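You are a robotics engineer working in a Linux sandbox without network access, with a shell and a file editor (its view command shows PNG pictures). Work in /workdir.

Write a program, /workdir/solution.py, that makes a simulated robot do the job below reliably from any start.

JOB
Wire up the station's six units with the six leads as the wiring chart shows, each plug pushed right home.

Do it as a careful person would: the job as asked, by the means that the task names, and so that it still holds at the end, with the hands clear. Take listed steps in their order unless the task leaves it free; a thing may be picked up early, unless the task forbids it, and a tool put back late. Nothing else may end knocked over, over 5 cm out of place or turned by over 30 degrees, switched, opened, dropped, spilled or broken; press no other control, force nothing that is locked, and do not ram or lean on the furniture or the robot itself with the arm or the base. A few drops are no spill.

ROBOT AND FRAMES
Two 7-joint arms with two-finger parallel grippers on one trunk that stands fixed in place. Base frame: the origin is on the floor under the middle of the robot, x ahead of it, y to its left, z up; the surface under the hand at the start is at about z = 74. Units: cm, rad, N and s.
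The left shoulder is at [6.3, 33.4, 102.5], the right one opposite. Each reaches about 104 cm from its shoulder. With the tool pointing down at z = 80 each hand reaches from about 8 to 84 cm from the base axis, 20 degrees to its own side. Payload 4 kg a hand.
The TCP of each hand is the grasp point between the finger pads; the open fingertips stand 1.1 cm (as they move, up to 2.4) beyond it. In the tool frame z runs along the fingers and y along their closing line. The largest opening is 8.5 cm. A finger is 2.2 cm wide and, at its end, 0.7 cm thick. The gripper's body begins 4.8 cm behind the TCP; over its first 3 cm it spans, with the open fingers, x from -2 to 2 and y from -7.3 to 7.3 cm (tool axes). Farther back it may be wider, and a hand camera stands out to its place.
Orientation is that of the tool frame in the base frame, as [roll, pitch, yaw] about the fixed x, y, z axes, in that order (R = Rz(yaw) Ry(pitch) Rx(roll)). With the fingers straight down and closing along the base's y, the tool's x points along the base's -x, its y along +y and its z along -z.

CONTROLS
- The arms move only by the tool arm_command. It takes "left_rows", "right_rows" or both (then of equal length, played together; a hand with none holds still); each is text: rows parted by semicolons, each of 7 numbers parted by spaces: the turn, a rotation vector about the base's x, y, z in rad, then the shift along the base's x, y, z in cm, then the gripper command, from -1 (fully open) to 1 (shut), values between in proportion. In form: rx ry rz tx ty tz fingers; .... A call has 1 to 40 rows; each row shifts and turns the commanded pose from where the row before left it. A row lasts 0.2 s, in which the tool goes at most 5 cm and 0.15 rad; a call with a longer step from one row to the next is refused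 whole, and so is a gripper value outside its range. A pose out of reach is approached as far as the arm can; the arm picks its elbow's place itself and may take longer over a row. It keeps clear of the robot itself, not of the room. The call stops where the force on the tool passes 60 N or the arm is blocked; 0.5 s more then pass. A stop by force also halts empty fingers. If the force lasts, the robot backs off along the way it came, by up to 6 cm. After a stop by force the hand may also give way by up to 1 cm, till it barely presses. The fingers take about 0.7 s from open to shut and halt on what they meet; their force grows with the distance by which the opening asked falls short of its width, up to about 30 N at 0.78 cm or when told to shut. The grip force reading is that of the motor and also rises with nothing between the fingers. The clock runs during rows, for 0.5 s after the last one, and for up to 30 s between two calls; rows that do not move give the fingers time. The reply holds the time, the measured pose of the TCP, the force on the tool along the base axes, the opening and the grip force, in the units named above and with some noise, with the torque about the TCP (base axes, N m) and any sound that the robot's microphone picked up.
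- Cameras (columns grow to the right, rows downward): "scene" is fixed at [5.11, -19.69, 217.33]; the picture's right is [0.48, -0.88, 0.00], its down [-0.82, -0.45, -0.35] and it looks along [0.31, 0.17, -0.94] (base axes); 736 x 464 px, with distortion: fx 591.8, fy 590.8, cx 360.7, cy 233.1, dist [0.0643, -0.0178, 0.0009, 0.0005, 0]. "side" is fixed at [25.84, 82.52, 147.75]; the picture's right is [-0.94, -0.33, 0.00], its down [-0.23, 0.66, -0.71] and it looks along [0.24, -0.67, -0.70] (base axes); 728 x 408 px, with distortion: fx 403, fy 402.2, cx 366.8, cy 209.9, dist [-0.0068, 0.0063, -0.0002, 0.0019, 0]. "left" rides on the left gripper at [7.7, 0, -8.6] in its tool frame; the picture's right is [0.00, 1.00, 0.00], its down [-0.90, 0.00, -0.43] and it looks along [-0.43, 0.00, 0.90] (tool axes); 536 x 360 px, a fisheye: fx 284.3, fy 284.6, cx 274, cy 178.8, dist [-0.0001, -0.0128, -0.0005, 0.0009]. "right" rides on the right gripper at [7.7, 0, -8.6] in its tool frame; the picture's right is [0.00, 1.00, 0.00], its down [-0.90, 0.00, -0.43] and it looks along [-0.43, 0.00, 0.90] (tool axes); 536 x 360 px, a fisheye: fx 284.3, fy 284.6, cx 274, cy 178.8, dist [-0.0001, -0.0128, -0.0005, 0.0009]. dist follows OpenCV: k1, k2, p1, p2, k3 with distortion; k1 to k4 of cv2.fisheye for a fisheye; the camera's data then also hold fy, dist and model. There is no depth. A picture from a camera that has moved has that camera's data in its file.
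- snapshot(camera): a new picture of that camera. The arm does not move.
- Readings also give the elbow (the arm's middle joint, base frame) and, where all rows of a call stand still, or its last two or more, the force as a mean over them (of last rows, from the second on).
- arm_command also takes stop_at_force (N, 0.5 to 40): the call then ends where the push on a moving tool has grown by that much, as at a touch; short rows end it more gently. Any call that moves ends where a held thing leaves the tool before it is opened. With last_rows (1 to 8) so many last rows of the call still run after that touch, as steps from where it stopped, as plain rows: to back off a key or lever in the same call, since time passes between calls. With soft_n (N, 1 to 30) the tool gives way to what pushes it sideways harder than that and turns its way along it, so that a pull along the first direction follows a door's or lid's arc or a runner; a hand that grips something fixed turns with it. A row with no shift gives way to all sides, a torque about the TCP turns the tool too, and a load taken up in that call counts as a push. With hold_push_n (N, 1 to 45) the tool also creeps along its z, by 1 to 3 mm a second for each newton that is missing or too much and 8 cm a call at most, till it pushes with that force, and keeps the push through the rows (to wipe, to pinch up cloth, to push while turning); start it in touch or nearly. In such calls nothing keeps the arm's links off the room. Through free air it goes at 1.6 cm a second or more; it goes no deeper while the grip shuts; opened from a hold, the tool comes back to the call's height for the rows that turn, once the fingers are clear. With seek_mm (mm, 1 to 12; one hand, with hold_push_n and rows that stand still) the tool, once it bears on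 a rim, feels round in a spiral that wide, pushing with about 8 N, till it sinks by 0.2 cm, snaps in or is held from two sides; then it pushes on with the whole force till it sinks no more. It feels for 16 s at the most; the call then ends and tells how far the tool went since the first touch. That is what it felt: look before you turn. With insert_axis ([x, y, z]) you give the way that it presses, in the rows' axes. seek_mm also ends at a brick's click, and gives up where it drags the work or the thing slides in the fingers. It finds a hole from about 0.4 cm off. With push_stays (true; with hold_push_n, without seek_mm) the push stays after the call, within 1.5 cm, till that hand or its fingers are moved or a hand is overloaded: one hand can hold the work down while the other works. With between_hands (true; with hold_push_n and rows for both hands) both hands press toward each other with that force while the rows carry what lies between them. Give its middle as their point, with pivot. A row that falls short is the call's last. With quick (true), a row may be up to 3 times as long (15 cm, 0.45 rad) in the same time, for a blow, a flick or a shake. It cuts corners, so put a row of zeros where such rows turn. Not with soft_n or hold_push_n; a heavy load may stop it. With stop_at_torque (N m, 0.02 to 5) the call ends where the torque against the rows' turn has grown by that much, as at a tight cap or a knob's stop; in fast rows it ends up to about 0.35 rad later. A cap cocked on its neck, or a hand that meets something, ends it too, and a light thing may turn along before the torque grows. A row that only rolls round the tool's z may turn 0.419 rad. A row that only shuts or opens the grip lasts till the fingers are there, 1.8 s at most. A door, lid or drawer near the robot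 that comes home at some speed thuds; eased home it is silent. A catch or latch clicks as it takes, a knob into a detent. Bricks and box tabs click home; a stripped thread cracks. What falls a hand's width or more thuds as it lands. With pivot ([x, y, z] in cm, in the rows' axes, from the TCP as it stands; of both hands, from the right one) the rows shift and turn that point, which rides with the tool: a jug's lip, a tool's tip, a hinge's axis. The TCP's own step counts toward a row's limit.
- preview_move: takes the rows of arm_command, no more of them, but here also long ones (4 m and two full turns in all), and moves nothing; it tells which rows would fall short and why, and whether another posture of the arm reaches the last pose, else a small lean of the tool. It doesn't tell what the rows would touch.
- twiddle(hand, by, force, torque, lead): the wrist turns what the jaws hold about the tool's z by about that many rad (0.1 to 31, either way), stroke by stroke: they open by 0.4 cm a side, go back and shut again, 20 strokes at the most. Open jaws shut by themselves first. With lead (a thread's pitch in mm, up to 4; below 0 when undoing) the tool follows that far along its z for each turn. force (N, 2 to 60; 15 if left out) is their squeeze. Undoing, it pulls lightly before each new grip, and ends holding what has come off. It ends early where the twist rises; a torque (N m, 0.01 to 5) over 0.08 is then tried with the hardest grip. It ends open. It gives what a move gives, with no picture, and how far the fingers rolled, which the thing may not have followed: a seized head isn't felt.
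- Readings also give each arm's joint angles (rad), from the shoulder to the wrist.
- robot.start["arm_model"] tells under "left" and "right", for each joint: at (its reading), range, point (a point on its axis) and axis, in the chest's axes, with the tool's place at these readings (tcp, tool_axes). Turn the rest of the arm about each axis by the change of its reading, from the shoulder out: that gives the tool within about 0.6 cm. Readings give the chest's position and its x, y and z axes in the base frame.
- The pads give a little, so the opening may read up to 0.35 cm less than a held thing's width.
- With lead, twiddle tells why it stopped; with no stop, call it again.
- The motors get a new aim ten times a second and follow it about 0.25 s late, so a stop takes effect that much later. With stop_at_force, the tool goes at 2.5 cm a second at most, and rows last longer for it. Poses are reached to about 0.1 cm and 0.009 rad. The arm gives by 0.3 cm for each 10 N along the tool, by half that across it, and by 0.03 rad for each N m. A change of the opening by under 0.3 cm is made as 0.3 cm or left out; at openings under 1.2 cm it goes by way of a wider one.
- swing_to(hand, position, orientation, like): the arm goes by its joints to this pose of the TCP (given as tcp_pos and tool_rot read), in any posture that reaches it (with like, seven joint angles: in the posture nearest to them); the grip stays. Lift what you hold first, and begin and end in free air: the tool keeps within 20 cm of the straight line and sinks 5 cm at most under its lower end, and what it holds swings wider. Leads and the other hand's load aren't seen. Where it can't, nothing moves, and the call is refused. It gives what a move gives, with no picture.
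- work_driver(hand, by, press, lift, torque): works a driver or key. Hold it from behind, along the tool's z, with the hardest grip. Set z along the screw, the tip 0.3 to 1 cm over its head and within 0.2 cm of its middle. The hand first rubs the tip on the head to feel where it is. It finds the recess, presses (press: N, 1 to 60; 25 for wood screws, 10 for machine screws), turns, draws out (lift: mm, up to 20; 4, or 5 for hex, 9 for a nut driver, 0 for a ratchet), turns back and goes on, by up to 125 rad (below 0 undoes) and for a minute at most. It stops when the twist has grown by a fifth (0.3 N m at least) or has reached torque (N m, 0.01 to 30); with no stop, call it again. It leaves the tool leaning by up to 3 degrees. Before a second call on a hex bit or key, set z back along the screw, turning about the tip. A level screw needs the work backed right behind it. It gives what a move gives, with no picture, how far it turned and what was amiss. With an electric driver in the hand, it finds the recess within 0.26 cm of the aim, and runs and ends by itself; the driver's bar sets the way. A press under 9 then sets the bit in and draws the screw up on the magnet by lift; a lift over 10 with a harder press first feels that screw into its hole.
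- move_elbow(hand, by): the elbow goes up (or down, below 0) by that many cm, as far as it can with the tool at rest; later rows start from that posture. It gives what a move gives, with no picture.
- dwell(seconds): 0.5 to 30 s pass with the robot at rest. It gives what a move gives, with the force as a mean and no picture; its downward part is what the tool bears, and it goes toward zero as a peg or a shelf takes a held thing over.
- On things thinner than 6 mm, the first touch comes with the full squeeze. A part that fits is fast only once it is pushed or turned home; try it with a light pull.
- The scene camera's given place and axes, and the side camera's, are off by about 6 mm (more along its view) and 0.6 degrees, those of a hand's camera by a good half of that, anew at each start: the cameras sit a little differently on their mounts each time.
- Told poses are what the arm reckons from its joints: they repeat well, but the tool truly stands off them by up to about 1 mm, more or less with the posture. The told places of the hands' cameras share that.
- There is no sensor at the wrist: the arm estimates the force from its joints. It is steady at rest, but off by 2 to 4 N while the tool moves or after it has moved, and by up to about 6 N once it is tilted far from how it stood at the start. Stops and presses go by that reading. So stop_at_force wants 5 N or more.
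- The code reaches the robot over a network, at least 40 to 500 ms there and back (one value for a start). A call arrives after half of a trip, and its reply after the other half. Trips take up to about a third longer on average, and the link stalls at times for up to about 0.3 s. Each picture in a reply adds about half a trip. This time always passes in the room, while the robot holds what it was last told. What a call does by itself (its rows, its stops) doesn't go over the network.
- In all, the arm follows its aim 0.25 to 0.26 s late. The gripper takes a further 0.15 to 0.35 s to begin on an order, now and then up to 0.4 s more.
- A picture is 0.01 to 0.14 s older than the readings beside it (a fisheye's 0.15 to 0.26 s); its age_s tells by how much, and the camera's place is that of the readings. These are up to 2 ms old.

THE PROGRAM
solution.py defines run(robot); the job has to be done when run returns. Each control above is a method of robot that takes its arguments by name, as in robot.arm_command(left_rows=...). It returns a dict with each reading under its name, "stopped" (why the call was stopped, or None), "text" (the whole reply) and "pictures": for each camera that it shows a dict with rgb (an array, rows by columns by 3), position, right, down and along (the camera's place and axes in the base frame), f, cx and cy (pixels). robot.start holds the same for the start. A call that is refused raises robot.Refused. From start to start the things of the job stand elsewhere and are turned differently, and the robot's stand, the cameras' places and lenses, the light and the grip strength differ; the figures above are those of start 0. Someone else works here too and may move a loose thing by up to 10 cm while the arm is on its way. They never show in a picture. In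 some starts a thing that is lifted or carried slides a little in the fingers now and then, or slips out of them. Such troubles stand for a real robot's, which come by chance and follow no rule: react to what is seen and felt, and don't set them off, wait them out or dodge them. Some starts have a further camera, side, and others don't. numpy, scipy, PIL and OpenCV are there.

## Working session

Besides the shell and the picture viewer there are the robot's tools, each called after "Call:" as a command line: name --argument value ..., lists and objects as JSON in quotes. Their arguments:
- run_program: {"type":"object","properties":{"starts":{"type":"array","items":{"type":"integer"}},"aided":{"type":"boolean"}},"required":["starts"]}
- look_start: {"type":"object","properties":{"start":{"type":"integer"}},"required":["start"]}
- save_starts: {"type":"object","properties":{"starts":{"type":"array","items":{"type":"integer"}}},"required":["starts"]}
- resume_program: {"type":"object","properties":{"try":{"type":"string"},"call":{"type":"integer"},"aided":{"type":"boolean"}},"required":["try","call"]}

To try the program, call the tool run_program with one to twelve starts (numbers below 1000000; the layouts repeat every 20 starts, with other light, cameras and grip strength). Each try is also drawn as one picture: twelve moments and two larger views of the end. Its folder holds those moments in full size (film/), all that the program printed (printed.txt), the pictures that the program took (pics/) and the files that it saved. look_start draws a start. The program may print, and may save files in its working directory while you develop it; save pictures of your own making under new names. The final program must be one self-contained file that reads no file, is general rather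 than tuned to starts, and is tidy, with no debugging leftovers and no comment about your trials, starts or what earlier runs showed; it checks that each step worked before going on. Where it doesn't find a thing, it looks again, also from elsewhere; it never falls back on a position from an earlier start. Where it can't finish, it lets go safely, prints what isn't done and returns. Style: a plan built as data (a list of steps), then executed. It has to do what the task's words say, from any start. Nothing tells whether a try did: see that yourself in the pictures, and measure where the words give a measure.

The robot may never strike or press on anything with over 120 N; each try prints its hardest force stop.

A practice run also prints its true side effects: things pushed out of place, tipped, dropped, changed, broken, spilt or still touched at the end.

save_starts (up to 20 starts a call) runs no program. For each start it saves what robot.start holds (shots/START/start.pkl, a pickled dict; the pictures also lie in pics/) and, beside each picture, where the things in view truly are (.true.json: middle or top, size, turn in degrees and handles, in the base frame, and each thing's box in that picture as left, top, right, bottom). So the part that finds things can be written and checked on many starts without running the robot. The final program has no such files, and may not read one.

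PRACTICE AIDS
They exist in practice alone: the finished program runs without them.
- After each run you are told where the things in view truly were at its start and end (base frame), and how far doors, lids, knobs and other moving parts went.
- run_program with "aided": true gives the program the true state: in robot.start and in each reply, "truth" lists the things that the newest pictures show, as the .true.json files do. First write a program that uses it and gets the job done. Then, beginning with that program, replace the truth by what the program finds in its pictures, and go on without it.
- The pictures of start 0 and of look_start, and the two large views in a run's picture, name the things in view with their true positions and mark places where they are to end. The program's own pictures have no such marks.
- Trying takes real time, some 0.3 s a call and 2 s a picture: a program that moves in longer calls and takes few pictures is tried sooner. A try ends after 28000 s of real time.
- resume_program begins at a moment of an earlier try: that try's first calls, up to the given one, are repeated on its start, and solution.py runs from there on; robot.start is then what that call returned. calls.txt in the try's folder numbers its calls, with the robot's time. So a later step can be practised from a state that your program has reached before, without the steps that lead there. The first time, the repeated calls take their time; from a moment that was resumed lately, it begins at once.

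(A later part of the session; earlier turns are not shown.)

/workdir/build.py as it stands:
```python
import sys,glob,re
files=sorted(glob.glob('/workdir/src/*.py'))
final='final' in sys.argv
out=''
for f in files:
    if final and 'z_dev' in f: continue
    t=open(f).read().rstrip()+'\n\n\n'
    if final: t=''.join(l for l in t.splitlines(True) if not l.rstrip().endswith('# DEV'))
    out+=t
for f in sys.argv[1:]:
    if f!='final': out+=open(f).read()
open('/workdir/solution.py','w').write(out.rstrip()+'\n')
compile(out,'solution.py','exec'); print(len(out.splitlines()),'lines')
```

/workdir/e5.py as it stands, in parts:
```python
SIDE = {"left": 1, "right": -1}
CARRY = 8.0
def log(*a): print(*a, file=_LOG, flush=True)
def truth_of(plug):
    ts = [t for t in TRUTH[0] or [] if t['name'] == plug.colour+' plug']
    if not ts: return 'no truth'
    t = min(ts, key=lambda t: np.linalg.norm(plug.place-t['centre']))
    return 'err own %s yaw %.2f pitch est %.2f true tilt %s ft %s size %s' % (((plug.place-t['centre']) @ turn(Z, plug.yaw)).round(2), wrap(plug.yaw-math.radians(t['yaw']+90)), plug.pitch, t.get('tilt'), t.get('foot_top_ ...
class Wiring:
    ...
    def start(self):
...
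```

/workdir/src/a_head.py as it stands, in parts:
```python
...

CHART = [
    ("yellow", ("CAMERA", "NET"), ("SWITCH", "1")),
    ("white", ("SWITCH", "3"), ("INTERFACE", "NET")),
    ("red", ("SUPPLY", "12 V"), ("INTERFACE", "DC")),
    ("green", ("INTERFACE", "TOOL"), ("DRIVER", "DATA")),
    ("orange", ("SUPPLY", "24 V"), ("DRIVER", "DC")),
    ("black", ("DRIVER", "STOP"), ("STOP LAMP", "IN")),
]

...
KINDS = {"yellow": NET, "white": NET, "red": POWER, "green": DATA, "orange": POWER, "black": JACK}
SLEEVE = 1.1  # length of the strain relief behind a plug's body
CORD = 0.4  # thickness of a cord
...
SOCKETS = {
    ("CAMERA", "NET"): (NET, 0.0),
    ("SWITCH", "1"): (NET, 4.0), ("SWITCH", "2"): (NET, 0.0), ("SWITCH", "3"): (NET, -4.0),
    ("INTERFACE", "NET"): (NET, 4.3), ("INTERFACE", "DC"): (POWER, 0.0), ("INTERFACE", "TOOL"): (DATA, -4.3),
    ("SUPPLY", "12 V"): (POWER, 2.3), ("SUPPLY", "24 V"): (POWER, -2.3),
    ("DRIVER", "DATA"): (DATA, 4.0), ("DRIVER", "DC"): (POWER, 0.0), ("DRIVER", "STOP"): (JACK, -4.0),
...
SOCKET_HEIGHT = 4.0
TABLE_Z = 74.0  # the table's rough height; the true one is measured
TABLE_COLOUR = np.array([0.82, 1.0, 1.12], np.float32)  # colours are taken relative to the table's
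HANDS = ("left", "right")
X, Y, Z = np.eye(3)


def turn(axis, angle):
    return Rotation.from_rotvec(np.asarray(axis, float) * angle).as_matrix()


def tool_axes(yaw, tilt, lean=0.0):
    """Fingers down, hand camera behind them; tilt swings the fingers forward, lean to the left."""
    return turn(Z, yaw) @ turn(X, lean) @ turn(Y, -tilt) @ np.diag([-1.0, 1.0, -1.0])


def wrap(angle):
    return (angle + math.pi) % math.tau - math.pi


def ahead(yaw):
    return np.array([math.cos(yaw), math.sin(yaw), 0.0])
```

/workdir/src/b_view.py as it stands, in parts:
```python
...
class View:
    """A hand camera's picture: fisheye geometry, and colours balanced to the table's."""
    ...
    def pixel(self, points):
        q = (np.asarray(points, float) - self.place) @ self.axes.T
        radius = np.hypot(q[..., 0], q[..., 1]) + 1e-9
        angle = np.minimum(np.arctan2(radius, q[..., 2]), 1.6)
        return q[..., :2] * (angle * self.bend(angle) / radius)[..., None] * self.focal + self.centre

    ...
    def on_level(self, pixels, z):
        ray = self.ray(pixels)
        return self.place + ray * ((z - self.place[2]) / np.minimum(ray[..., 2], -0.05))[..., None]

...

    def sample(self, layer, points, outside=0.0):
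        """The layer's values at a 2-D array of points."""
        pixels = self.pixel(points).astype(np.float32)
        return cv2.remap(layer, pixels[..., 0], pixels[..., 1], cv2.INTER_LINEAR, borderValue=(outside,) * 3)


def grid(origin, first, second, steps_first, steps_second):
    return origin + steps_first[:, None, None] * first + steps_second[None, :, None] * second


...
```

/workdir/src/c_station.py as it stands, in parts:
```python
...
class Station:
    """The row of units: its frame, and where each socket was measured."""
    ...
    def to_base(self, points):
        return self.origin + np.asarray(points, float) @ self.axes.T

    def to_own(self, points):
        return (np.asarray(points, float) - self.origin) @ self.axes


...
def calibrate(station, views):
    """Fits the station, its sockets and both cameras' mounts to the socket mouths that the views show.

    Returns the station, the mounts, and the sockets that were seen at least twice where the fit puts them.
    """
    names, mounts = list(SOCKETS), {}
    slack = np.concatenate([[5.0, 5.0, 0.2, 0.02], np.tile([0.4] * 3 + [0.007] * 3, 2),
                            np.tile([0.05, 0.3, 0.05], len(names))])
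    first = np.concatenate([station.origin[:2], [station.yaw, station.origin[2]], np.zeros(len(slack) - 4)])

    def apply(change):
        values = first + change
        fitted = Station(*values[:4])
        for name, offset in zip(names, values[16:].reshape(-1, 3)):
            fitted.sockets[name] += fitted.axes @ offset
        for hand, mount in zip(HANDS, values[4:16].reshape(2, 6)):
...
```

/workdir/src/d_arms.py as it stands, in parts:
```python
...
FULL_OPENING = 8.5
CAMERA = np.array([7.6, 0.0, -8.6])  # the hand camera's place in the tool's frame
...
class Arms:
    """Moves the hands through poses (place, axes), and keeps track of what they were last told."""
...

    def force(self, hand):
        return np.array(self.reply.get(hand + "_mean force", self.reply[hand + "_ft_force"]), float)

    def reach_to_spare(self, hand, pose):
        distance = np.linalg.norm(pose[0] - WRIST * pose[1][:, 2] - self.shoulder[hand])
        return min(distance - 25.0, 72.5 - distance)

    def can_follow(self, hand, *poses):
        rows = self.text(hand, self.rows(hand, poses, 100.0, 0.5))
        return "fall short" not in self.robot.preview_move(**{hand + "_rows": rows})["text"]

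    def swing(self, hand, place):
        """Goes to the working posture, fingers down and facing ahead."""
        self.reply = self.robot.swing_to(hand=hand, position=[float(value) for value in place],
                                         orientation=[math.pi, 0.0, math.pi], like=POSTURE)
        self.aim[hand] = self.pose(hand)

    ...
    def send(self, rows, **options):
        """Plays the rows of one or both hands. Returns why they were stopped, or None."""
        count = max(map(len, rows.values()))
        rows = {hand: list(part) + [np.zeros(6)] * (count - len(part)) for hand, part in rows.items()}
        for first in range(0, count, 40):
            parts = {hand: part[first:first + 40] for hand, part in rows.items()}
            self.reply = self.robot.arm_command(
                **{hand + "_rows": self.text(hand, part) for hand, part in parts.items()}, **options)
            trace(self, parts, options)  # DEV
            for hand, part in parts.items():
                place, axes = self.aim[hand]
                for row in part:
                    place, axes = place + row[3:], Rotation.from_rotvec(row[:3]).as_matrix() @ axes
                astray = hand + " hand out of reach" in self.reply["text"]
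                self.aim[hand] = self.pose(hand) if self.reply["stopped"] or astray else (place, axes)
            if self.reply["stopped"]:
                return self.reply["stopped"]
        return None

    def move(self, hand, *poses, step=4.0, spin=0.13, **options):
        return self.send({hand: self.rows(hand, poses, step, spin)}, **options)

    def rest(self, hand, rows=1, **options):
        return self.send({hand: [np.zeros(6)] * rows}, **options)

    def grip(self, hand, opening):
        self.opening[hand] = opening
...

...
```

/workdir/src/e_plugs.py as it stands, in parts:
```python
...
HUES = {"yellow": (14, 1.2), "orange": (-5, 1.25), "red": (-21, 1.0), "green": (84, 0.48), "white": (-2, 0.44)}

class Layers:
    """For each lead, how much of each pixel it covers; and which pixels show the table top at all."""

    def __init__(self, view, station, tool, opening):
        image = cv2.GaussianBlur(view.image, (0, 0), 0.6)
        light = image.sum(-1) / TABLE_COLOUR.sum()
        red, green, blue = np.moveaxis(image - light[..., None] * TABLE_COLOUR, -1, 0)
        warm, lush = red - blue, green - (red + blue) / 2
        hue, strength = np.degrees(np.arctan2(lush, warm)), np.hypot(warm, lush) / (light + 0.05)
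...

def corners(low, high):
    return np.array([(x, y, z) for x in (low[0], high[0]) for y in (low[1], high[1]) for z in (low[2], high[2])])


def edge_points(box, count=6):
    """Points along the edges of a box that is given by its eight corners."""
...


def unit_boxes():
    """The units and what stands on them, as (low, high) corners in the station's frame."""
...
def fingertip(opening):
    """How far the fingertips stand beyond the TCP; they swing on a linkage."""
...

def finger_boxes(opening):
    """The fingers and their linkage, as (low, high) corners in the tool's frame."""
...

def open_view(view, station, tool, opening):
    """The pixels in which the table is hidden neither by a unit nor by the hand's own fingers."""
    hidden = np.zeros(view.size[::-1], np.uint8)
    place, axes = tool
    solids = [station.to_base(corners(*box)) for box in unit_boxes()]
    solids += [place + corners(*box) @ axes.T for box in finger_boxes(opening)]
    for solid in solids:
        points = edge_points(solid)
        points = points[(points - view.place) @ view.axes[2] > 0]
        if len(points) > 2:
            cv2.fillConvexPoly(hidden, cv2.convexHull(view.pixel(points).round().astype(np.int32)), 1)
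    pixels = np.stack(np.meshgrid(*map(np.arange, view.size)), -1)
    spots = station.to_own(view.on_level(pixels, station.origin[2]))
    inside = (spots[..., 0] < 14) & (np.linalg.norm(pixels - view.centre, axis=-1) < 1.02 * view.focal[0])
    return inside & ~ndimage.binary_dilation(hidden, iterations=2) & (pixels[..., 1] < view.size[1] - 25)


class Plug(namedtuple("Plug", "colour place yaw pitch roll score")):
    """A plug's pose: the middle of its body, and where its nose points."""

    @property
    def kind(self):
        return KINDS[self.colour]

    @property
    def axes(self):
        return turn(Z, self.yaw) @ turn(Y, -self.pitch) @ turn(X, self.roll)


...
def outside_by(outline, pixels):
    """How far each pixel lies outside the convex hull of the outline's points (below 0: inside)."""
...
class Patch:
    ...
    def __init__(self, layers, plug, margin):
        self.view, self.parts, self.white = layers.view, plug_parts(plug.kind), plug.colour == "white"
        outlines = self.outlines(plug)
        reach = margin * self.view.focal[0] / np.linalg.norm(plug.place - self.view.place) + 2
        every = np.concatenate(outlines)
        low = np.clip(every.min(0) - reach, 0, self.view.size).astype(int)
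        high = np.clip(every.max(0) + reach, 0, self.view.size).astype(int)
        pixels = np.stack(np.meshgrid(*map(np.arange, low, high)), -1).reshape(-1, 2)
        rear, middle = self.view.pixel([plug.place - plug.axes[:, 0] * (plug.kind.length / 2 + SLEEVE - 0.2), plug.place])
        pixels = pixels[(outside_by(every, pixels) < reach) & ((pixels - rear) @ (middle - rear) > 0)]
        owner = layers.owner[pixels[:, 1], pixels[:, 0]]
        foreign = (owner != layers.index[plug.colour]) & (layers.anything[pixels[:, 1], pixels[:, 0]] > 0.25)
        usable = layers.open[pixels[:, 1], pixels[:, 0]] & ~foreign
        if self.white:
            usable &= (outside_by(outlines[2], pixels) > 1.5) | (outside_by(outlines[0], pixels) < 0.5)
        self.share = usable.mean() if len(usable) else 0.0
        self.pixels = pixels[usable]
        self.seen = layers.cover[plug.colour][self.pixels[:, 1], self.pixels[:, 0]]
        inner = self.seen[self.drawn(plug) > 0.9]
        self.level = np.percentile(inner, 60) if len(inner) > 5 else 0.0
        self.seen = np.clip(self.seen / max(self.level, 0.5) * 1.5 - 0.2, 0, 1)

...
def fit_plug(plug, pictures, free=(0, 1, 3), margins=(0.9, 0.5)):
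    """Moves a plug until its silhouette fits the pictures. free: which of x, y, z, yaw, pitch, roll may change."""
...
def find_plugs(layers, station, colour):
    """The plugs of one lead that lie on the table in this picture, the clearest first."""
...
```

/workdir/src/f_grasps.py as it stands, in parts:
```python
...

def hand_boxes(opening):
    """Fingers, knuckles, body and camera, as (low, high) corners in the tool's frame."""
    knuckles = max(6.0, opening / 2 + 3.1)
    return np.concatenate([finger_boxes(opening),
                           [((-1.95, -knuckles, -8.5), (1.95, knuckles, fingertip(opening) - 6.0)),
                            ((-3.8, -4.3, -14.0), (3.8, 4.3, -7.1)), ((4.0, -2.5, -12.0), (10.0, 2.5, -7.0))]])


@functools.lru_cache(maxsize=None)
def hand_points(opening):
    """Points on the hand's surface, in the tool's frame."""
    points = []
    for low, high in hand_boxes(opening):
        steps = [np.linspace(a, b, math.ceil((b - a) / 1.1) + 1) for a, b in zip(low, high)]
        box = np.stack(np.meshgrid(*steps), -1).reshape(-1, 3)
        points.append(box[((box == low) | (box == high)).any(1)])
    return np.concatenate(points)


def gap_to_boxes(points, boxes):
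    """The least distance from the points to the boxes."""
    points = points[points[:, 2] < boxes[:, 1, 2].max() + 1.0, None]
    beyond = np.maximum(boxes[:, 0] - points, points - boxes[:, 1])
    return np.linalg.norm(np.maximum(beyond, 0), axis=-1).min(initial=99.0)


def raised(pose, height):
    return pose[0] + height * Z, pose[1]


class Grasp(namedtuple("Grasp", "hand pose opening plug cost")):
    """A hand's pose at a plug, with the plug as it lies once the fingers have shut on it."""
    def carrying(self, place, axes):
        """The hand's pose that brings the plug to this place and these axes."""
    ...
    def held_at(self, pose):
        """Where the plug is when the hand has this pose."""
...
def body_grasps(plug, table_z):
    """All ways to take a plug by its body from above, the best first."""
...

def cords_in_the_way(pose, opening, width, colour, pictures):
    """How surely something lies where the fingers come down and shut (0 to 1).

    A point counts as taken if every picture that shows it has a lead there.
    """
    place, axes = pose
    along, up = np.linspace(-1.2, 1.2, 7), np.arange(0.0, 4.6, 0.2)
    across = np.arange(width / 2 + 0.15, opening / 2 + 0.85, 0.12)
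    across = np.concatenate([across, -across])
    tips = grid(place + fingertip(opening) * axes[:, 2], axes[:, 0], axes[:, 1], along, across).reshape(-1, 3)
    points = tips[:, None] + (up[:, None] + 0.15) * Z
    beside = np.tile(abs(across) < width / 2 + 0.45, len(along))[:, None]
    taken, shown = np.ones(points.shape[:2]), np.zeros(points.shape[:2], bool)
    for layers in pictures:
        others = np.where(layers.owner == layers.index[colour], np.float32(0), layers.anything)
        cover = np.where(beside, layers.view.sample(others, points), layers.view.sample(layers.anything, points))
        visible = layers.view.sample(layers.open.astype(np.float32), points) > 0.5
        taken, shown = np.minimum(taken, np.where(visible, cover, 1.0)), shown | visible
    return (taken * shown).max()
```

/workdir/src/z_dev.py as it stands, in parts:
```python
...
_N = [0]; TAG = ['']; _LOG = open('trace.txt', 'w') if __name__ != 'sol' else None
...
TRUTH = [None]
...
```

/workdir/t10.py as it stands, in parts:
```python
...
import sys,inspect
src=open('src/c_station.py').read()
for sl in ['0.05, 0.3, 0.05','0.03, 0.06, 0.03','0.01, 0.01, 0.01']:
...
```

```bash
cd /workdir && python3 - <<'E'
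import re
def sub(path, old, new):
    t=open(path).read(); assert t.count(old)==1, (path, old, t.count(old)); open(path,'w').write(t.replace(old,new))
sub('src/c_station.py','np.tile([0.05, 0.3, 0.05], len(names))','np.tile([0.03, 0.06, 0.03], len(names))')
# head
sub('src/a_head.py','''CHART = [
    ("yellow", ("CAMERA", "NET"), ("SWITCH", "1")),
    ("white", ("SWITCH", "3"), ("INTERFACE", "NET")),
    ("red", ("SUPPLY", "12 V"), ("INTERFACE", "DC")),
    ("green", ("INTERFACE", "TOOL"), ("DRIVER", "DATA")),
    ("orange", ("SUPPLY", "24 V"), ("DRIVER", "DC")),
    ("black", ("DRIVER", "STOP"), ("STOP LAMP", "IN")),
]''','''CHART = {
    "yellow": (("CAMERA", "NET"), ("SWITCH", "1")),
    "white": (("SWITCH", "3"), ("INTERFACE", "NET")),
    "red": (("SUPPLY", "12 V"), ("INTERFACE", "DC")),
    "green": (("INTERFACE", "TOOL"), ("DRIVER", "DATA")),
    "orange": (("SUPPLY", "24 V"), ("DRIVER", "DC")),
    "black": (("DRIVER", "STOP"), ("STOP LAMP", "IN")),
}''')
sub('src/a_head.py','''def wrap(angle):''','''def yaw_of(axes):
    return math.atan2(-axes[1, 0], -axes[0, 0])


def wrap(angle):''')
sub('src/a_head.py','''X, Y, Z = np.eye(3)
''','''SIDE = {"left": 1, "right": -1}
X, Y, Z = np.eye(3)


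class Setback(Exception):
    """Something did not work out; the step can be tried again."""
''')
# view
sub('src/b_view.py','''    def sample(self, layer, points, outside=0.0):
        """The layer's values at a 2-D array of points."""
        pixels = self.pixel(points).astype(np.float32)
        return cv2.remap(layer, pixels[..., 0], pixels[..., 1], cv2.INTER_LINEAR, borderValue=(outside,) * 3)''',
'''    def sample(self, layer, points, outside=0.0, blend=cv2.INTER_LINEAR):
        """The layer's values at a 2-D array of points."""
        pixels = self.pixel(points).astype(np.float32)
        return cv2.remap(layer, pixels[..., 0], pixels[..., 1], blend, borderValue=(outside,) * 3)''')
# plugs
t=open('src/e_plugs.py').read()
a=t.index('class Layers'); b=t.index('def corners')
t=t[:a]+'''HIDDEN, BARE = -2, -1


class Layers:
    """For each lead, how much of each pixel it covers; and which pixels show the table top at all."""

    def __init__(self, view, station, solids):
        image = cv2.GaussianBlur(view.image, (0, 0), 0.6)
        light = image.sum(-1) / TABLE_COLOUR.sum()
        red, green, blue = np.moveaxis(image - light[..., None] * TABLE_COLOUR, -1, 0)
        warm, lush = red - blue, green - (red + blue) / 2
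        hue, strength = np.degrees(np.arctan2(lush, warm)), np.hypot(warm, lush) / (light + 0.05)
        lit = light > 0.3
        bare = (strength < 0.12) & (light > 0.35)
        self.view, (self.open, inland) = view, open_view(view, station, solids, bare)
        cores = {"green": (hue > 50) & (hue < 130) & (strength > 0.27) & lit,
                 "yellow": (hue > 5) & (hue < 35) & (strength > 0.55) & lit,
                 "orange": (hue > -13) & (hue <= 5) & (strength > 0.55) & lit,
                 "red": (hue > -45) & (hue <= -13) & (strength > 0.55) & (light > 0.2)}
        plain = inland & ~ndimage.binary_dilation(np.any(list(cores.values()), 0), iterations=2)
        ground = cv2.GaussianBlur(np.where(bare, light, 0), (0, 0), 12) + 1e-3
        ground /= cv2.GaussianBlur(bare.astype(np.float32), (0, 0), 12) + 1e-3
        cores["white"] = (warm > 0.2 * ground) & (light > 1.08 * ground) & plain
        cores["black"] = (light < 0.52 * ground) & (strength > 0.08) & plain
        gaps = np.array([ndimage.distance_transform_edt(~ndimage.binary_opening(cores[colour], np.ones((1, 2))))
                         for colour in COLOURS])
        self.owner = np.where(gaps.min(0) <= 3.5, gaps.argmin(0), BARE)
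        self.cover = {}
        for index, colour in enumerate(COLOURS):
            if colour == "black":
                cover = (0.78 - light / ground) / 0.42
            else:
                angle, full = HUES[colour]
                cover = (warm * math.cos(math.radians(angle)) + lush * math.sin(math.radians(angle))) / (full * ground)
            self.cover[colour] = np.where(self.owner == index, np.clip(cover, 0, 1.2), 0).astype(np.float32)
        self.anything = np.max(list(self.cover.values()), 0)
        self.labels = np.where(self.open, np.where(self.anything > 0.3, self.owner, BARE), HIDDEN).astype(np.float32)

    def labels_at(self, points):
        """For each point the index of the lead that shows there, or BARE, or HIDDEN."""
        labels = self.view.sample(self.labels, points, HIDDEN, cv2.INTER_NEAREST)
        return np.where(np.linalg.norm(points - self.view.place, axis=-1) < 50, labels, HIDDEN)


'''+t[b:]
a=t.index('def open_view'); b=t.index('class Plug')
t=t[:a]+'''def hand_boxes(opening):
    """Fingers, knuckles, body and camera, as (low, high) corners in the tool's frame."""
    knuckles = max(6.0, opening / 2 + 3.1)
    return np.concatenate([finger_boxes(opening),
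                           [((-1.95, -knuckles, -8.5), (1.95, knuckles, fingertip(opening) - 6.0)),
                            ((-3.8, -4.3, -14.0), (3.8, 4.3, -7.1)), ((4.0, -2.5, -12.0), (10.0, 2.5, -7.0))]])


def open_view(view, station, solids, bare):
    """The pixels that show the table or its rim, hidden by none of the solids; and those well inside the rim."""
    hidden = np.zeros(view.size[::-1], np.uint8)
    for solid in solids:
        points = edge_points(solid)
        points = points[(points - view.place) @ view.axes[2] > 0]
        if len(points) > 2:
            cv2.fillConvexPoly(hidden, cv2.convexHull(view.pixel(points).round().astype(np.int32)), 1)
    pixels = np.stack(np.meshgrid(*map(np.arange, view.size)), -1)
    spots = station.to_own(view.on_level(pixels, station.origin[2]))[..., :2]
    shown = (spots[..., 0] < 14) & (np.linalg.norm(pixels - view.centre, axis=-1) < 1.02 * view.focal[0])
    shown &= ~ndimage.binary_dilation(hidden, iterations=2) & (pixels[..., 1] < view.size[1] - 25)
    table = ndimage.binary_opening(bare & shown, np.ones((3, 3)), iterations=4)
    if not table.any():
        raise Setback("the picture shows no table")
    before_rim = spots[..., 0] - spots[table][:, 0].min()
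    beyond = outside_by(spots[table][::7], spots[::4, ::4].reshape(-1, 2)).reshape(spots[::4, ::4].shape[:2])
    beyond = cv2.resize(beyond, tuple(view.size))
    return shown & (beyond < 3.0), (before_rim > 0.4) & (beyond < 1.0)


'''+t[b:]
t=t.replace('layers.index[plug.colour]','COLOURS.index(plug.colour)')
open('src/e_plugs.py','w').write(t)
sub('src/a_head.py','''SLEEVE = 1.1''','''COLOURS = list(KINDS)
SLEEVE = 1.1''')
# grasps
t=open('src/f_grasps.py').read()
a=t.index('def hand_boxes'); b=t.index('@functools')
t=t[:a]+t[b:]
t=t.replace('''    """The least distance from the points to the boxes."""
    points = points[points[:, 2] < boxes[:, 1, 2].max() + 1.0, None]
    beyond = np.maximum(boxes[:, 0] - points, points - boxes[:, 1])''','''    """The least distance from the points to the boxes, or to the room under them."""
    points = points[points[:, 2] < boxes[:, 1, 2].max() + 1.0, None]
    beyond = np.maximum((boxes[:, 0] - points) * (1, 1, 0), points - boxes[:, 1])''')
a=t.index('def cords_in_the_way')
t=t[:a]+'''def cord_grasps(plug, spots, table_z):
    """All ways to take a lead at the spots (place, direction, thickness), so as to move the plug."""
    grasps = []
    for (place, direction, thickness), way, skew, tilt in itertools.product(
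            spots, (0, math.pi), (0.0, 0.4, -0.4, 0.8, -0.8), (0.0, 0.35)):
        yaw = wrap(direction + way + skew)
        axes, opening = tool_axes(yaw, tilt), (thickness + 1.1) / math.cos(skew) + 2.2 * abs(math.tan(skew))
        tips = np.concatenate([corners(*finger_boxes(opening)[part]) for part in (0, 5)])
        tcp = place - (fingertip(opening) * axes[:, 2] + (0.7 if tilt else 0.0) * axes[:, 0])
        tcp[2] = table_z - 0.08 - (tips @ axes[2]).min()
        distance = np.linalg.norm((place - plug.place)[:2])
        cost = (0.25 * abs(distance - 2.8) + 1.5 * abs(skew) + 2 * tilt + 0.2 * abs(yaw)
                + (0.5 if math.cos(yaw - plug.yaw) < 0 else 0.0))
        if abs(yaw) < 2.4:
            grasps.append(Grasp(None, (tcp, axes), opening, plug, cost))
    return grasps


class Clutter:
    """A map of the table round one lead: how far each spot is from this lead, from others, and from thick things.

    A spot counts as taken if, at some height above it, all pictures that show it have the same lead there.
    """

    STEP = 0.15

    def __init__(self, pictures, station, plug, reach, heights):
        self.station, self.plug = station, plug
        self.corner = np.array([-34.0, station.to_own(plug.place)[1] - reach, 0.0])
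        self.spots = grid(station.to_base(self.corner), station.axes[:, 0], station.axes[:, 1],
                          np.arange(0, 46, self.STEP), np.arange(0, 2 * reach, self.STEP))
        self.own, foreign = np.zeros((2, *self.spots.shape[:2]), bool)
        for height in heights:
            labels = np.array([layers.labels_at(self.spots + height * Z) for layers in pictures])
            lead = labels.max(0)
            taken = (lead > BARE) & ((labels == lead) | ((labels == HIDDEN) & (height < 1.5))).all(0)
            self.own |= taken & (lead == COLOURS.index(plug.colour))
            foreign |= taken & (lead != COLOURS.index(plug.colour))
            if height == heights[0]:
                unseen = lead == HIDDEN
        along, across, _ = np.moveaxis((self.spots - plug.place) @ turn(Z, plug.yaw), -1, 0)
        half = plug.kind.length / 2
        self.on_plug = (abs(across) < plug.kind.width / 2 + 0.4) & (along > -half - 0.3) & (along < half + 1.6)
        rest = foreign | self.own & ~self.on_plug
        thick = ndimage.binary_opening(rest, iterations=3)
        masks = {"foreign": foreign | unseen, "other": rest | unseen, "thick": thick | unseen,
                 "any": foreign | self.own | unseen}
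        self.distance = {name: ndimage.distance_transform_edt(~np.pad(mask[1:-1, 1:-1], 1, constant_values=True))
                         * self.STEP for name, mask in masks.items()}

    def room(self, sort, points):
        """How far each point is from the nearest thing of that sort."""
        cells = ((self.station.to_own(points) - self.corner)[..., :2] / self.STEP).round().astype(int)
        cells = np.clip(cells, 0, np.array(self.own.shape) - 1)
        return self.distance[sort][cells[..., 0], cells[..., 1]]

    def cord_spots(self, reach):
        """Places on the lead near the plug, each with the lead's direction and thickness there."""
        cells, spots = self.spots[self.own & ~self.on_plug], []
        distances = np.linalg.norm((cells - self.plug.place)[:, :2], axis=1)
        left = cells[np.argsort(distances)][:np.sum(distances < reach)]
        while len(left):
            middle = cells[np.linalg.norm(cells - left[0], axis=1) < 0.7].mean(0)
            near = cells[np.linalg.norm(cells - middle, axis=1) < 1.2]
            left = left[np.linalg.norm(left - left[0], axis=1) > 0.8]
            if len(near) > 20:
                spreads, axes = np.linalg.eigh(np.cov(near[:, :2].T))
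                if spreads[1] > 3 * spreads[0] and spreads[1] > 0.25:
                    spots.append((middle, math.atan2(axes[1, 1], axes[0, 1]), math.sqrt(12 * spreads[0])))
        return spots


def finger_zones(grasp):
    """Points under the open fingertips, and points between them."""
    place, axes = grasp.pose
    tip, along, half = place + fingertip(grasp.opening) * axes[:, 2], np.linspace(-1.1, 1.1, 12), grasp.opening / 2
    under = half + np.linspace(0, 0.75, 5)
    return (grid(tip, axes[:, 0], axes[:, 1], along, np.concatenate([under, -under])),
            grid(tip, axes[:, 0], axes[:, 1], along, np.linspace(-half, half, 21)))


def body_is_free(grasp, clutter):
    """Whether the fingers can shut on the plug's body and catch nothing else."""
    under, between = finger_zones(grasp)
    plug, kind = grasp.plug, grasp.plug.kind
    top = grid(plug.place, plug.axes[:, 0], plug.axes[:, 1], np.arange(-1.5, kind.length / 2 + kind.nose[0] - 0.2, 0.15),
               np.linspace(-0.25, 0.25, 3))
    if clutter.room("foreign", top).min() == 0:
        return False
    if under[..., 2].min() > clutter.station.origin[2] + CORD:
        return min(clutter.room("thick", under).min(), clutter.room("thick", between).min()) > 0.1
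    return clutter.room("other", under).min() > 0.2 and clutter.room("foreign", between).min() > 0


def crowding(grasp, clutter):
    """What it costs that a grasp on a cord comes down on something, or catches another lead too."""
    under, between = finger_zones(grasp)
    return (8 * max(0.45 - clutter.room("any", under).min(), 0) + 4 * (clutter.room("thick", under).min() == 0)
            + 5 * (clutter.room("foreign", between).min() == 0))
'''
open('src/f_grasps.py','w').write(t)
# arms
t=open('src/d_arms.py').read()
t=t.replace('''                astray = hand + " hand out of reach" in self.reply["text"]
                self.aim[hand] = self.pose(hand) if self.reply["stopped"] or astray else (place, axes)
''','''                astray = hand + " hand out of reach" in self.reply["text"]
                self.aim[hand] = self.pose(hand) if self.reply["stopped"] or astray else (place, axes)
''')
t=t.replace('''    def rest(self''','''    def reach(self, hand, pose, step=2.0):
        """Goes to a pose in free air, and makes up for what the hand then stands off it."""
        for _ in range(3):
            stopped = self.send({hand: self.rows(hand, [pose], step) + [np.zeros(6)]})
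            place, axes = self.pose(hand)
            if np.linalg.norm(place - pose[0]) < 0.12 and Rotation.from_matrix(axes @ pose[1].T).magnitude() < 0.02:
                return
            self.aim[hand] = place, axes
            if stopped:
                break
        if np.linalg.norm(place - pose[0]) > 0.25:
            raise Setback("the %s hand does not get there" % hand)

    def rest(self''')
t=t.replace('''    def force(self, hand):
        return np.array(self.reply.get(hand + "_mean force", self.reply[hand + "_ft_force"]), float)

''','''    def heard(self, sound):
        return any(line.startswith("heard") and sound in line for line in self.reply["text"].splitlines())

    def in_posture(self, hand):
        joints = self.reply[hand + "_joint angles"]
        return joints[5] < 0 and abs(joints[6]) < 2.0

''')
t+='''

def camera_pose(place, yaw, tilt):
    """The hand's pose that brings its camera to this place."""
    axes = tool_axes(yaw, tilt)
    return place - axes @ CAMERA, axes
'''
open('src/d_arms.py','w').write(t)
E
cat > src/g_job.py <<'E'
# ---------------------------------------------------------------- the work

CARRY_HEIGHT = 8.0  # a held plug is lifted this far, clear of the plugs that are already in
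PUSH = 28  # N, to seat a plug
PULL = 10  # N, the most that a lead is pulled with
HOME_GAP = 0.2  # a plug that stands out farther than this is not home
TRIES = 16  # for one lead
# Views of the sockets: the point looked at (y from the middle of a hand's half of the row), distance, yaw, tilt.
SOCKET_VIEWS = [(0.5, 27, 0.0, 0.2), (12.5, 21, 0.0, 0.4), (4.5, 24, -0.6, 0.4), (-9.5, 24, 0.6, 0.4),
                (-17.5, 21, 0.0, 0.4)]
# Views of the table: the camera's distance before the row, and from the row's middle.
TABLE_VIEWS = [(22, 24), (20, 36), (24, 14), (27, 30), (16, 19)]


class Wiring:
    """The steps of the job, and what is known about the station as it goes on."""

    def __init__(self, robot):
        self.robot, self.arms = robot, Arms(robot)
        self.station, self.seated = None, set()
        self.dice = np.random.default_rng(0)

    # ------------------------------------------------------------ moving and looking

    def go(self, **poses):
        """Opens the named hands and moves them to their poses. A hand that is not named gets out of the way."""
        rows = {}
        for hand in HANDS:
            self.arms.opening[hand] = FULL_OPENING
            pose = poses.get(hand, (np.array([40.0, 52.0 * SIDE[hand], TABLE_Z + 30]), tool_axes(0, 0)))
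            rows[hand] = self.arms.rows(hand, [pose]) + [np.zeros(6)]
        if self.arms.send(rows):
            raise Setback("a hand was stopped on its way")

    def get_ready(self):
        """Brings both arms into the working posture."""
        for hand in HANDS:
            if not self.arms.in_posture(hand):
                place = np.array([38.0, 33.0 * SIDE[hand], TABLE_Z + 34])
                self.arms.move(hand, (np.array([place[0], self.arms.aim[hand][0][1], place[2]]), tool_axes(0, 0)))
                self.arms.swing(hand, place)

    def obstacles(self, but=()):
        """The units and the plugs that are in, as boxes in the station's frame."""
        places = [self.station.to_own(self.station.sockets[name]) for name in self.seated if name not in but]
        return np.array([*unit_boxes(), *[(place - (4.6, 0.9, 0.8), place + (0, 0.9, 0.8)) for place in places]])

    def look(self, hand, but=()):
        place, axes = self.arms.pose(hand)
        solids = [self.station.to_base(corners(*box)) for box in self.obstacles(but)]
        solids += [place + corners(*box) @ axes.T for box in hand_boxes(self.arms.width(hand))[:-2]]
        return Layers(self.arms.look(hand), self.station, solids)

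    def view_from(self, hand, target, offset, tilt):
        """The hand's pose for a look at the target from about that offset, as near to it as the arm reaches."""
        poses = [camera_pose(target + self.station.axes @ (offset - back * X), self.station.yaw, tilt + back / 24)
                 for back in (0, 2, -2, 4, -4, 6, 8, 10)]
        return max(poses, key=lambda pose: min(self.arms.reach_to_spare(hand, pose), 1.0))

    def best_hand(self, poses_of):
        """The hand that has the most reach to spare at its poses."""
        return max(HANDS, key=lambda hand: min(self.arms.reach_to_spare(hand, pose) for pose in poses_of(hand)))

    def gap(self, pose, opening):
        """How far the hand would be from the units and the plugs that are in."""
        return gap_to_boxes(self.station.to_own(pose[0] + hand_points(round(opening, 1)) @ pose[1].T), self.obstacles())

    def look_at_table(self, turn_number):
        before, aside = TABLE_VIEWS[turn_number % len(TABLE_VIEWS)]
        poses = {hand: camera_pose(self.station.to_base([-before, aside * SIDE[hand], 36]), self.station.yaw, -0.05)
                 for hand in HANDS}
        self.go(**poses)
        if not all(map(self.arms.in_posture, HANDS)):
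            self.get_ready()
            self.go(**poses)
        TAG[0] = 'survey'  # DEV
        return [self.look(hand) for hand in HANDS]

    # ------------------------------------------------------------ getting to know the station

    def find_station(self):
        views = [View(self.robot.start["pictures"][hand]) for hand in HANDS]
        for x, y in ((40, 22), (50, 30), (34, 12)):
            self.station, fit = find_station(views)
            log('station', self.station.origin.round(2), round(fit, 2))  # DEV
            if fit > 0.4:
                return
            self.go(**{hand: (np.array([x, y * SIDE[hand], TABLE_Z + 34]), tool_axes(0, 0)) for hand in HANDS})
            views = [self.arms.look(hand) for hand in HANDS]
        raise Setback("the row of units is not in sight")

    def feel_table(self):
        """Touches a bare spot of the table with each hand, to learn its height."""
        pictures, heights = self.look_at_table(0), []
        for hand in HANDS:
            anywhere = Plug(COLOURS[0], self.station.to_base([20, 24 * SIDE[hand], 0]), 0.0, 0.0, 0.0, 0.0)
            spots = grid(self.station.to_base([0, 24 * SIDE[hand], 0]), *self.station.axes.T[:2],
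                         np.arange(-22.0, -7), np.arange(-20.0, 21)).reshape(-1, 3)
            room = Clutter(pictures, self.station, anywhere, 30, [0.3]).room("any", spots)
            poses = [(spot + fingertip(0) * Z, tool_axes(self.station.yaw, 0)) for spot in spots]
            spare = np.array([self.arms.reach_to_spare(hand, pose) for pose in poses])
            pose = poses[np.argmax(np.minimum(room, 4) + 0.1 * np.minimum(spare, 15))]
            self.go(**{hand: raised(pose, 14)})
            self.arms.opening[hand] = 1.5
            self.arms.move(hand, raised(pose, 5), step=2.0)
            if self.arms.move(hand, raised(pose, -3), step=0.3, stop_at_force=6):
                heights.append(self.arms.pose(hand)[0][2] - fingertip(1.5))
            self.arms.move(hand, raised(pose, 14))
        log('table', heights)  # DEV
        if not heights:
            raise Setback("no table under the hands")
        self.station = Station(*self.station.origin[:2], self.station.yaw, np.mean(heights))

    def measure_sockets(self):
        views = {hand: [] for hand in HANDS}
        for shift in (0.0, 4.0, -4.0):
            for y, distance, yaw, tilt in SOCKET_VIEWS:
                yaw += self.station.yaw
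                sight = distance * tool_axes(yaw, tilt) @ (-0.31, 0, 0.95)
                self.go(**{hand: camera_pose(self.station.to_base([0, 21.5 * SIDE[hand] + y + shift, SOCKET_HEIGHT])
                                             - sight, yaw, tilt) for hand in HANDS})
                TAG[0] = 'cal'  # DEV
                for hand in HANDS:
                    views[hand].append(self.arms.look(hand))
            self.station, self.arms.mount, seen = calibrate(self.station, views)
            log('sockets', self.station.origin.round(2), round(self.station.yaw, 4), len(seen))  # DEV
            pickle.dump((self.station.origin, self.station.yaw, self.station.sockets), open('station.pk', 'wb'))  # DEV
            if len(seen) >= len(SOCKETS) - 1:
                return
        if len(seen) < len(SOCKETS) / 2:
            raise Setback("the sockets are not where the units' model has them")

    # ------------------------------------------------------------ finding a plug and a grasp

    def loose_plugs(self, colour, count, first_view):
        """Looks the table over until it has found that many plugs of the lead. Returns them from left to right."""
        plugs = []
        for number in range(first_view, first_view + len(TABLE_VIEWS)):
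            pictures = self.look_at_table(number)
            found = [(plug.score - np.linalg.norm(plug.place - layers.view.place) / 100, plug)
                     for layers in pictures for plug in find_plugs(layers, self.station, colour)]
            for _, plug in sorted(found, key=lambda pair: -pair[0]):
                if all(np.linalg.norm(plug.place - other.place) > 2.5 for other in plugs):
                    plugs.append(plug)
            if len(plugs) >= count:
                break
        log('##', colour, [(self.station.to_own(p.place)[:2].round(1).tolist(), round(p.yaw, 2), round(float(p.score), 2)) for p in plugs])  # DEV
        return sorted(plugs[:count], key=lambda plug: -plug.place[1]), pictures

    def inspect(self, hand, plug):
        """Looks at a plug from two sides. Returns its pose and what lies round it."""
        self.go(**{hand: self.view_from(hand, plug.place, np.array([-1.0, 0.0, 24.0]), -0.15)})
        TAG[0] = 'over'  # DEV
        pictures = [self.look(hand)]
        if plug.score:
            plug = fit_plug(plug, pictures, margins=(1.2, 0.5))
            if plug.score < 0.5:
                raise Setback("the plug is not where it was")
        sides = [self.view_from(hand, plug.place, np.array([-9.0, 9.0 * side, 22.0]), 0.0) for side in (1, -1)]
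        self.go(**{hand: max(sides, key=lambda pose: self.arms.reach_to_spare(hand, pose))})
        TAG[0] = 'aside'  # DEV
        pictures.append(self.look(hand))
        if plug.score:
            flat = fit_plug(plug, pictures, margins=(0.5,))
            propped = fit_plug(flat, pictures, (0, 1, 2, 3, 4), margins=(0.5,))
            plug = propped if propped.score > flat.score + 0.06 else flat
            log('  fit %.2f %.2f' % (flat.score, propped.score), truth_of(plug))  # DEV
        pickle.dump((tuple(plug), self.seated), open('plug%03d.pk' % (_N[0] - 1), 'wb'))  # DEV
        return plug, Clutter(pictures, self.station, plug, 20, [0.25, 0.55, 0.85, 1.15, 1.5, 2.0, 2.5, 3.0, 3.5, 4.0])

    def at_socket(self, grasp, socket, out=0.0, up=0.0):
        """The hand's pose that has the plug in line with the socket, that far out of it and above it."""
        axes = self.station.axes
        return grasp.carrying(self.station.sockets[socket] - (grasp.plug.kind.length / 2 + out) * axes[:, 0] + up * Z, axes)

    def body_grasp(self, plug, socket, hands, clutter=None):
        """The best grasp by the plug's body with which one of the hands can put it in, or None."""
        for grasp in body_grasps(plug, self.station.origin[2]) if abs(plug.yaw) < 2.6 else []:
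            home = self.at_socket(grasp, socket)
            poses = (grasp.pose, raised(grasp.pose, CARRY_HEIGHT), home, self.at_socket(grasp, socket, 6, 4))
            for hand in hands:
                if (min(self.arms.reach_to_spare(hand, pose) for pose in poses) > 0
                        and (clutter is None or body_is_free(grasp, clutter))
                        and self.gap(grasp.pose, grasp.opening) > 0.4 and self.gap(home, plug.kind.width + 1) > 0.1):
                    return grasp._replace(hand=hand)
        return None

    def draw_out(self, grasp):
        """The hand's pose once it has drawn the plug back along its cord, and away from the row."""
        shift = -3.5 * ahead(grasp.plug.yaw) @ self.station.axes
        x = self.station.to_own(grasp.plug.place)[0]
        shift[0] = max(min(shift[0], -9 - x), min(-27 - x, 0), -12)
        return grasp.pose[0] + self.station.axes @ shift + 1.6 * Z, grasp.pose[1]

    def cord_grasp(self, hand, plug, clutter, chance):
        """The best grasp by the cord near the plug; chance varies the choice."""
        anchors = [self.station.sockets[name] for name in CHART[plug.colour] if name in self.seated]
        spots = [spot for spot in clutter.cord_spots(18)
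                 if all(np.linalg.norm(spot[0] - anchor) > 11 for anchor in anchors)]
        grasps = [grasp._replace(hand=hand, cost=grasp.cost + crowding(grasp, clutter) + chance * self.dice.random())
                  for grasp in cord_grasps(plug, spots, self.station.origin[2])]
        for grasp in sorted(grasps, key=lambda grasp: grasp.cost):
            drawn = self.draw_out(grasp)
            halfway = (grasp.pose[0] + drawn[0]) / 2, drawn[1]
            if (min(self.arms.reach_to_spare(hand, pose) for pose in (grasp.pose, drawn)) > 0
                    and min(self.gap(pose, grasp.opening) for pose in (grasp.pose, halfway, drawn)) > 0.4
                    and self.arms.can_follow(hand, raised(grasp.pose, 12), grasp.pose, drawn)):
                return grasp
        raise Setback("no way to take hold of the lead")

    # ------------------------------------------------------------ handling a plug

    def take(self, grasp):
        """Comes down on a grasp and shuts the fingers. Returns the width of what they hold."""
        arms, hand = self.arms, grasp.hand
        arms.opening[hand] = grasp.opening
        arms.move(hand, raised(grasp.pose, 12))
        arms.reach(hand, raised(grasp.pose, 5))
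        arms.move(hand, grasp.pose, step=0.5, stop_at_force=7)
        log('  down', (arms.pose(hand)[0] - grasp.pose[0]).round(2))  # DEV
        if arms.pose(hand)[0][2] > grasp.pose[0][2] + 0.3:
            raise Setback("the fingers came down on something")
        arms.grip(hand, 0)
        TAG[0] = 'shut'; arms.look(hand); log('  width', arms.width(hand))  # DEV
        return arms.width(hand)

    def release(self, hand, opening):
        self.arms.grip(hand, opening)
        place, axes = self.arms.aim[hand]
        self.arms.move(hand, (place - 3 * axes[:, 2], axes), step=1.0)
        self.arms.move(hand, (np.array([*self.arms.aim[hand][0][:2], self.station.origin[2] + 16]), axes))

    def clear_spot(self, grasp, pictures, other):
        """Where to lay the plug (place and yaw): with room round it, pointing away from the lead's other end."""
        plug, station = grasp.plug, self.station
        anchors = [station.sockets[name] - 10 * station.axes[:, 0] for name in CHART[plug.colour] if name in self.seated]
        anchor, least, most = ((anchors[0], 11, 21) if anchors else (other.place, 24, 34) if other
                               else (plug.place - 30 * ahead(plug.yaw), 24, 34))
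        own = station.to_own(plug.place)
        spots = grid(station.to_base([0, own[1], plug.kind.height / 2]), *station.axes.T[:2],
                     np.arange(-25.0, -8.5), np.arange(-28.0, 29)).reshape(-1, 3)
        away, held = (spots - anchor)[:, :2], yaw_of(grasp.pose[1])
        twist = np.clip(wrap(np.clip(np.arctan2(away[:, 1], away[:, 0]), -2.0, 2.0) - plug.yaw), -1.8, 1.8)
        yaws = plug.yaw + np.clip(twist, -2.3 - held, 2.3 - held)
        lines = spots + np.arange(-4.0, 3.5)[:, None, None] * np.stack([np.cos(yaws), np.sin(yaws), 0 * yaws], 1)
        room = Clutter(pictures, station, plug, 36, [0.25, 0.6]).room("foreign", lines)
        span = np.linalg.norm(away, axis=1)
        costs = (0.03 * np.linalg.norm(spots - plug.place, axis=1) + 0.3 * np.maximum(least - span, 0)
                 + 0.6 * np.maximum(span - most, 0) - np.minimum(room.min(0), 3.5) - 0.3 * np.minimum(room, 3.5).mean(0)
                 + 0.3 * self.dice.random(len(spots)))
        for index in np.argsort(costs):
            pose = grasp.carrying(spots[index], turn(Z, yaws[index] - plug.yaw) @ plug.axes)
            if self.arms.reach_to_spare(grasp.hand, pose) > 2 and self.gap(pose, grasp.opening) > 1.0:
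                log('  spot', station.to_own(spots[index]).round(1), 'yaw %.2f room %.1f' % (yaws[index], room[:, index].min()))  # DEV
                return np.array([*pose[0][:2], grasp.pose[0][2]]), pose[1]
        raise Setback("no room to lay the plug down")

    def lay_down(self, grasp, pictures, other):
        """Carries what the hand holds to a clear spot, and lets go of it there."""
        arms, hand = self.arms, grasp.hand
        pose = self.clear_spot(grasp, pictures, other)
        place, axes = arms.aim[hand]
        lifted = np.array([*place[:2], pose[0][2] + CARRY_HEIGHT]), axes
        if arms.move(hand, lifted, raised(pose, CARRY_HEIGHT), step=1.0, stop_at_force=PULL):
            raise Setback("the lead caught or slipped")
        TAG[0] = 'tow'; arms.look(hand)  # DEV
        arms.move(hand, raised(pose, 0.2), step=0.5, stop_at_force=7)
        self.release(hand, grasp.opening)

    def tow(self, grasp, pictures, other):
        """Takes a lead by its cord, and moves the plug to where it can be taken by its body."""
        if self.take(grasp) < 0.05:
            raise Setback("the fingers missed the cord")
        if self.arms.move(grasp.hand, raised(grasp.pose, 1.6), self.draw_out(grasp), step=0.5, stop_at_force=PULL):
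            raise Setback("the lead caught or slipped")
        self.lay_down(grasp, pictures, other)

    def push_home(self, grasp, socket):
        """Feels the held plug into the socket and pushes. Returns whether it snapped in or holds fast."""
        arms, hand, kind, inward = self.arms, grasp.hand, grasp.plug.kind, self.station.axes[:, 0]
        before = self.at_socket(grasp, socket, kind.nose[0] + 0.4)
        nose = self.station.sockets[socket] - 0.4 * inward - before[0]
        for width in (5, 9):
            arms.reach(hand, before, step=1.0)
            arms.rest(hand, 2, hold_push_n=PUSH, seek_mm=width, insert_axis=inward.tolist(), pivot=nose.tolist())
            log('  seek', arms.heard("snap"), (arms.pose(hand)[0] - self.at_socket(grasp, socket)[0]).round(2))  # DEV
            if arms.heard("snap"):
                return True
            place, axes = arms.aim[hand]
            arms.move(hand, (place + 3.5 * inward, axes), step=0.25, stop_at_force=PUSH)
            log('  push', arms.heard("snap"), (arms.pose(hand)[0] - self.at_socket(grasp, socket)[0]).round(2))  # DEV
            if arms.heard("snap"):
                return True
            TAG[0] = 'nosnap'; arms.look(hand)  # DEV
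            place, axes = arms.aim[hand]
            if arms.move(hand, (place - 2.0 * inward, axes), step=0.25, stop_at_force=7):
                log('  holds')  # DEV
                arms.move(hand, (place + 3.5 * inward, axes), step=0.25, stop_at_force=PUSH)
                return True
        return False

    def put_in(self, grasp, socket, pictures, other):
        """Takes a plug by its body and seats it. A plug that does not go in is laid down again."""
        arms, hand, kind = self.arms, grasp.hand, grasp.plug.kind
        width = self.take(grasp)
        if min(abs(width - kind.width), abs(width - kind.height)) > 0.13:
            raise Setback("the fingers hold something else than the plug's body")
        lifted = raised(grasp.pose, CARRY_HEIGHT)
        clear = lifted[0] - max(self.station.to_own(grasp.plug.place)[0] + 8, 0) * self.station.axes[:, 0], lifted[1]
        if arms.move(hand, lifted, clear, self.at_socket(grasp, socket, 6, 4), self.at_socket(grasp, socket, 4),
                     step=1.0, stop_at_force=PULL):
            raise Setback("the lead caught or slipped")
        TAG[0] = 'held'; arms.look(hand); log('  held', truth_of(grasp.held_at(arms.pose(hand))))  # DEV
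        pickle.dump(tuple(grasp.held_at(arms.pose(hand))), open('held%03d.pk' % (_N[0] - 1), 'wb'))  # DEV
        on_its_side = abs(width - kind.height) < abs(width - kind.width)
        if on_its_side or not self.push_home(grasp, socket):
            arms.move(hand, self.at_socket(grasp, socket, 6), step=0.5, stop_at_force=PULL)
            self.lay_down(grasp, pictures, other)
            raise Setback("the plug lies on its side" if on_its_side else "the plug did not go in")
        self.seated.add(socket)
        self.release(hand, kind.width + 1.0)

    def let_go(self):
        """Sets down whatever a hand holds, and raises the hand."""
        for hand in HANDS:
            place, axes = self.arms.aim[hand]
            if self.arms.opening[hand] == 0:
                self.arms.move(hand, (np.array([*place[:2], self.station.origin[2] + 2.9]), axes), step=0.5, stop_at_force=6)
            if self.arms.opening[hand] == 0 or place[2] < TABLE_Z + 13:
                self.release(hand, max(self.arms.opening[hand], self.arms.width(hand) + 1.0 * (self.arms.opening[hand] == 0)))

    # ------------------------------------------------------------ checking a plug

    def plug_in_socket(self, colour, socket):
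        """Looks down on a socket. Returns the hand that looked, and the plug in the socket or None."""
        kind, station = KINDS[colour], self.station
        home = Plug(colour, station.sockets[socket] - kind.length / 2 * station.axes[:, 0], station.yaw, 0.0, 0.0, 0.0)
        offset = np.array([-3.5, 0.0, 21.0])
        hand = self.best_hand(lambda hand: [camera_pose(home.place + station.axes @ offset, station.yaw, 0.0)])
        self.go(**{hand: self.view_from(hand, home.place, offset, 0.0)})
        TAG[0] = 'seated'  # DEV
        plug = fit_plug(home, [self.look(hand, but=[socket])])
        log('  seated', socket, '%.2f' % plug.score, (plug.place - home.place).round(2), truth_of(home))  # DEV
        return hand, plug if plug.score > 0.4 and np.linalg.norm(plug.place - home.place) < 1.0 else None

    def check(self, colour, socket):
        """Makes sure that the plug is right home, and presses it again if not. Returns whether it was home at once."""
        inward = self.station.axes[:, 0]
        for presses in range(3):
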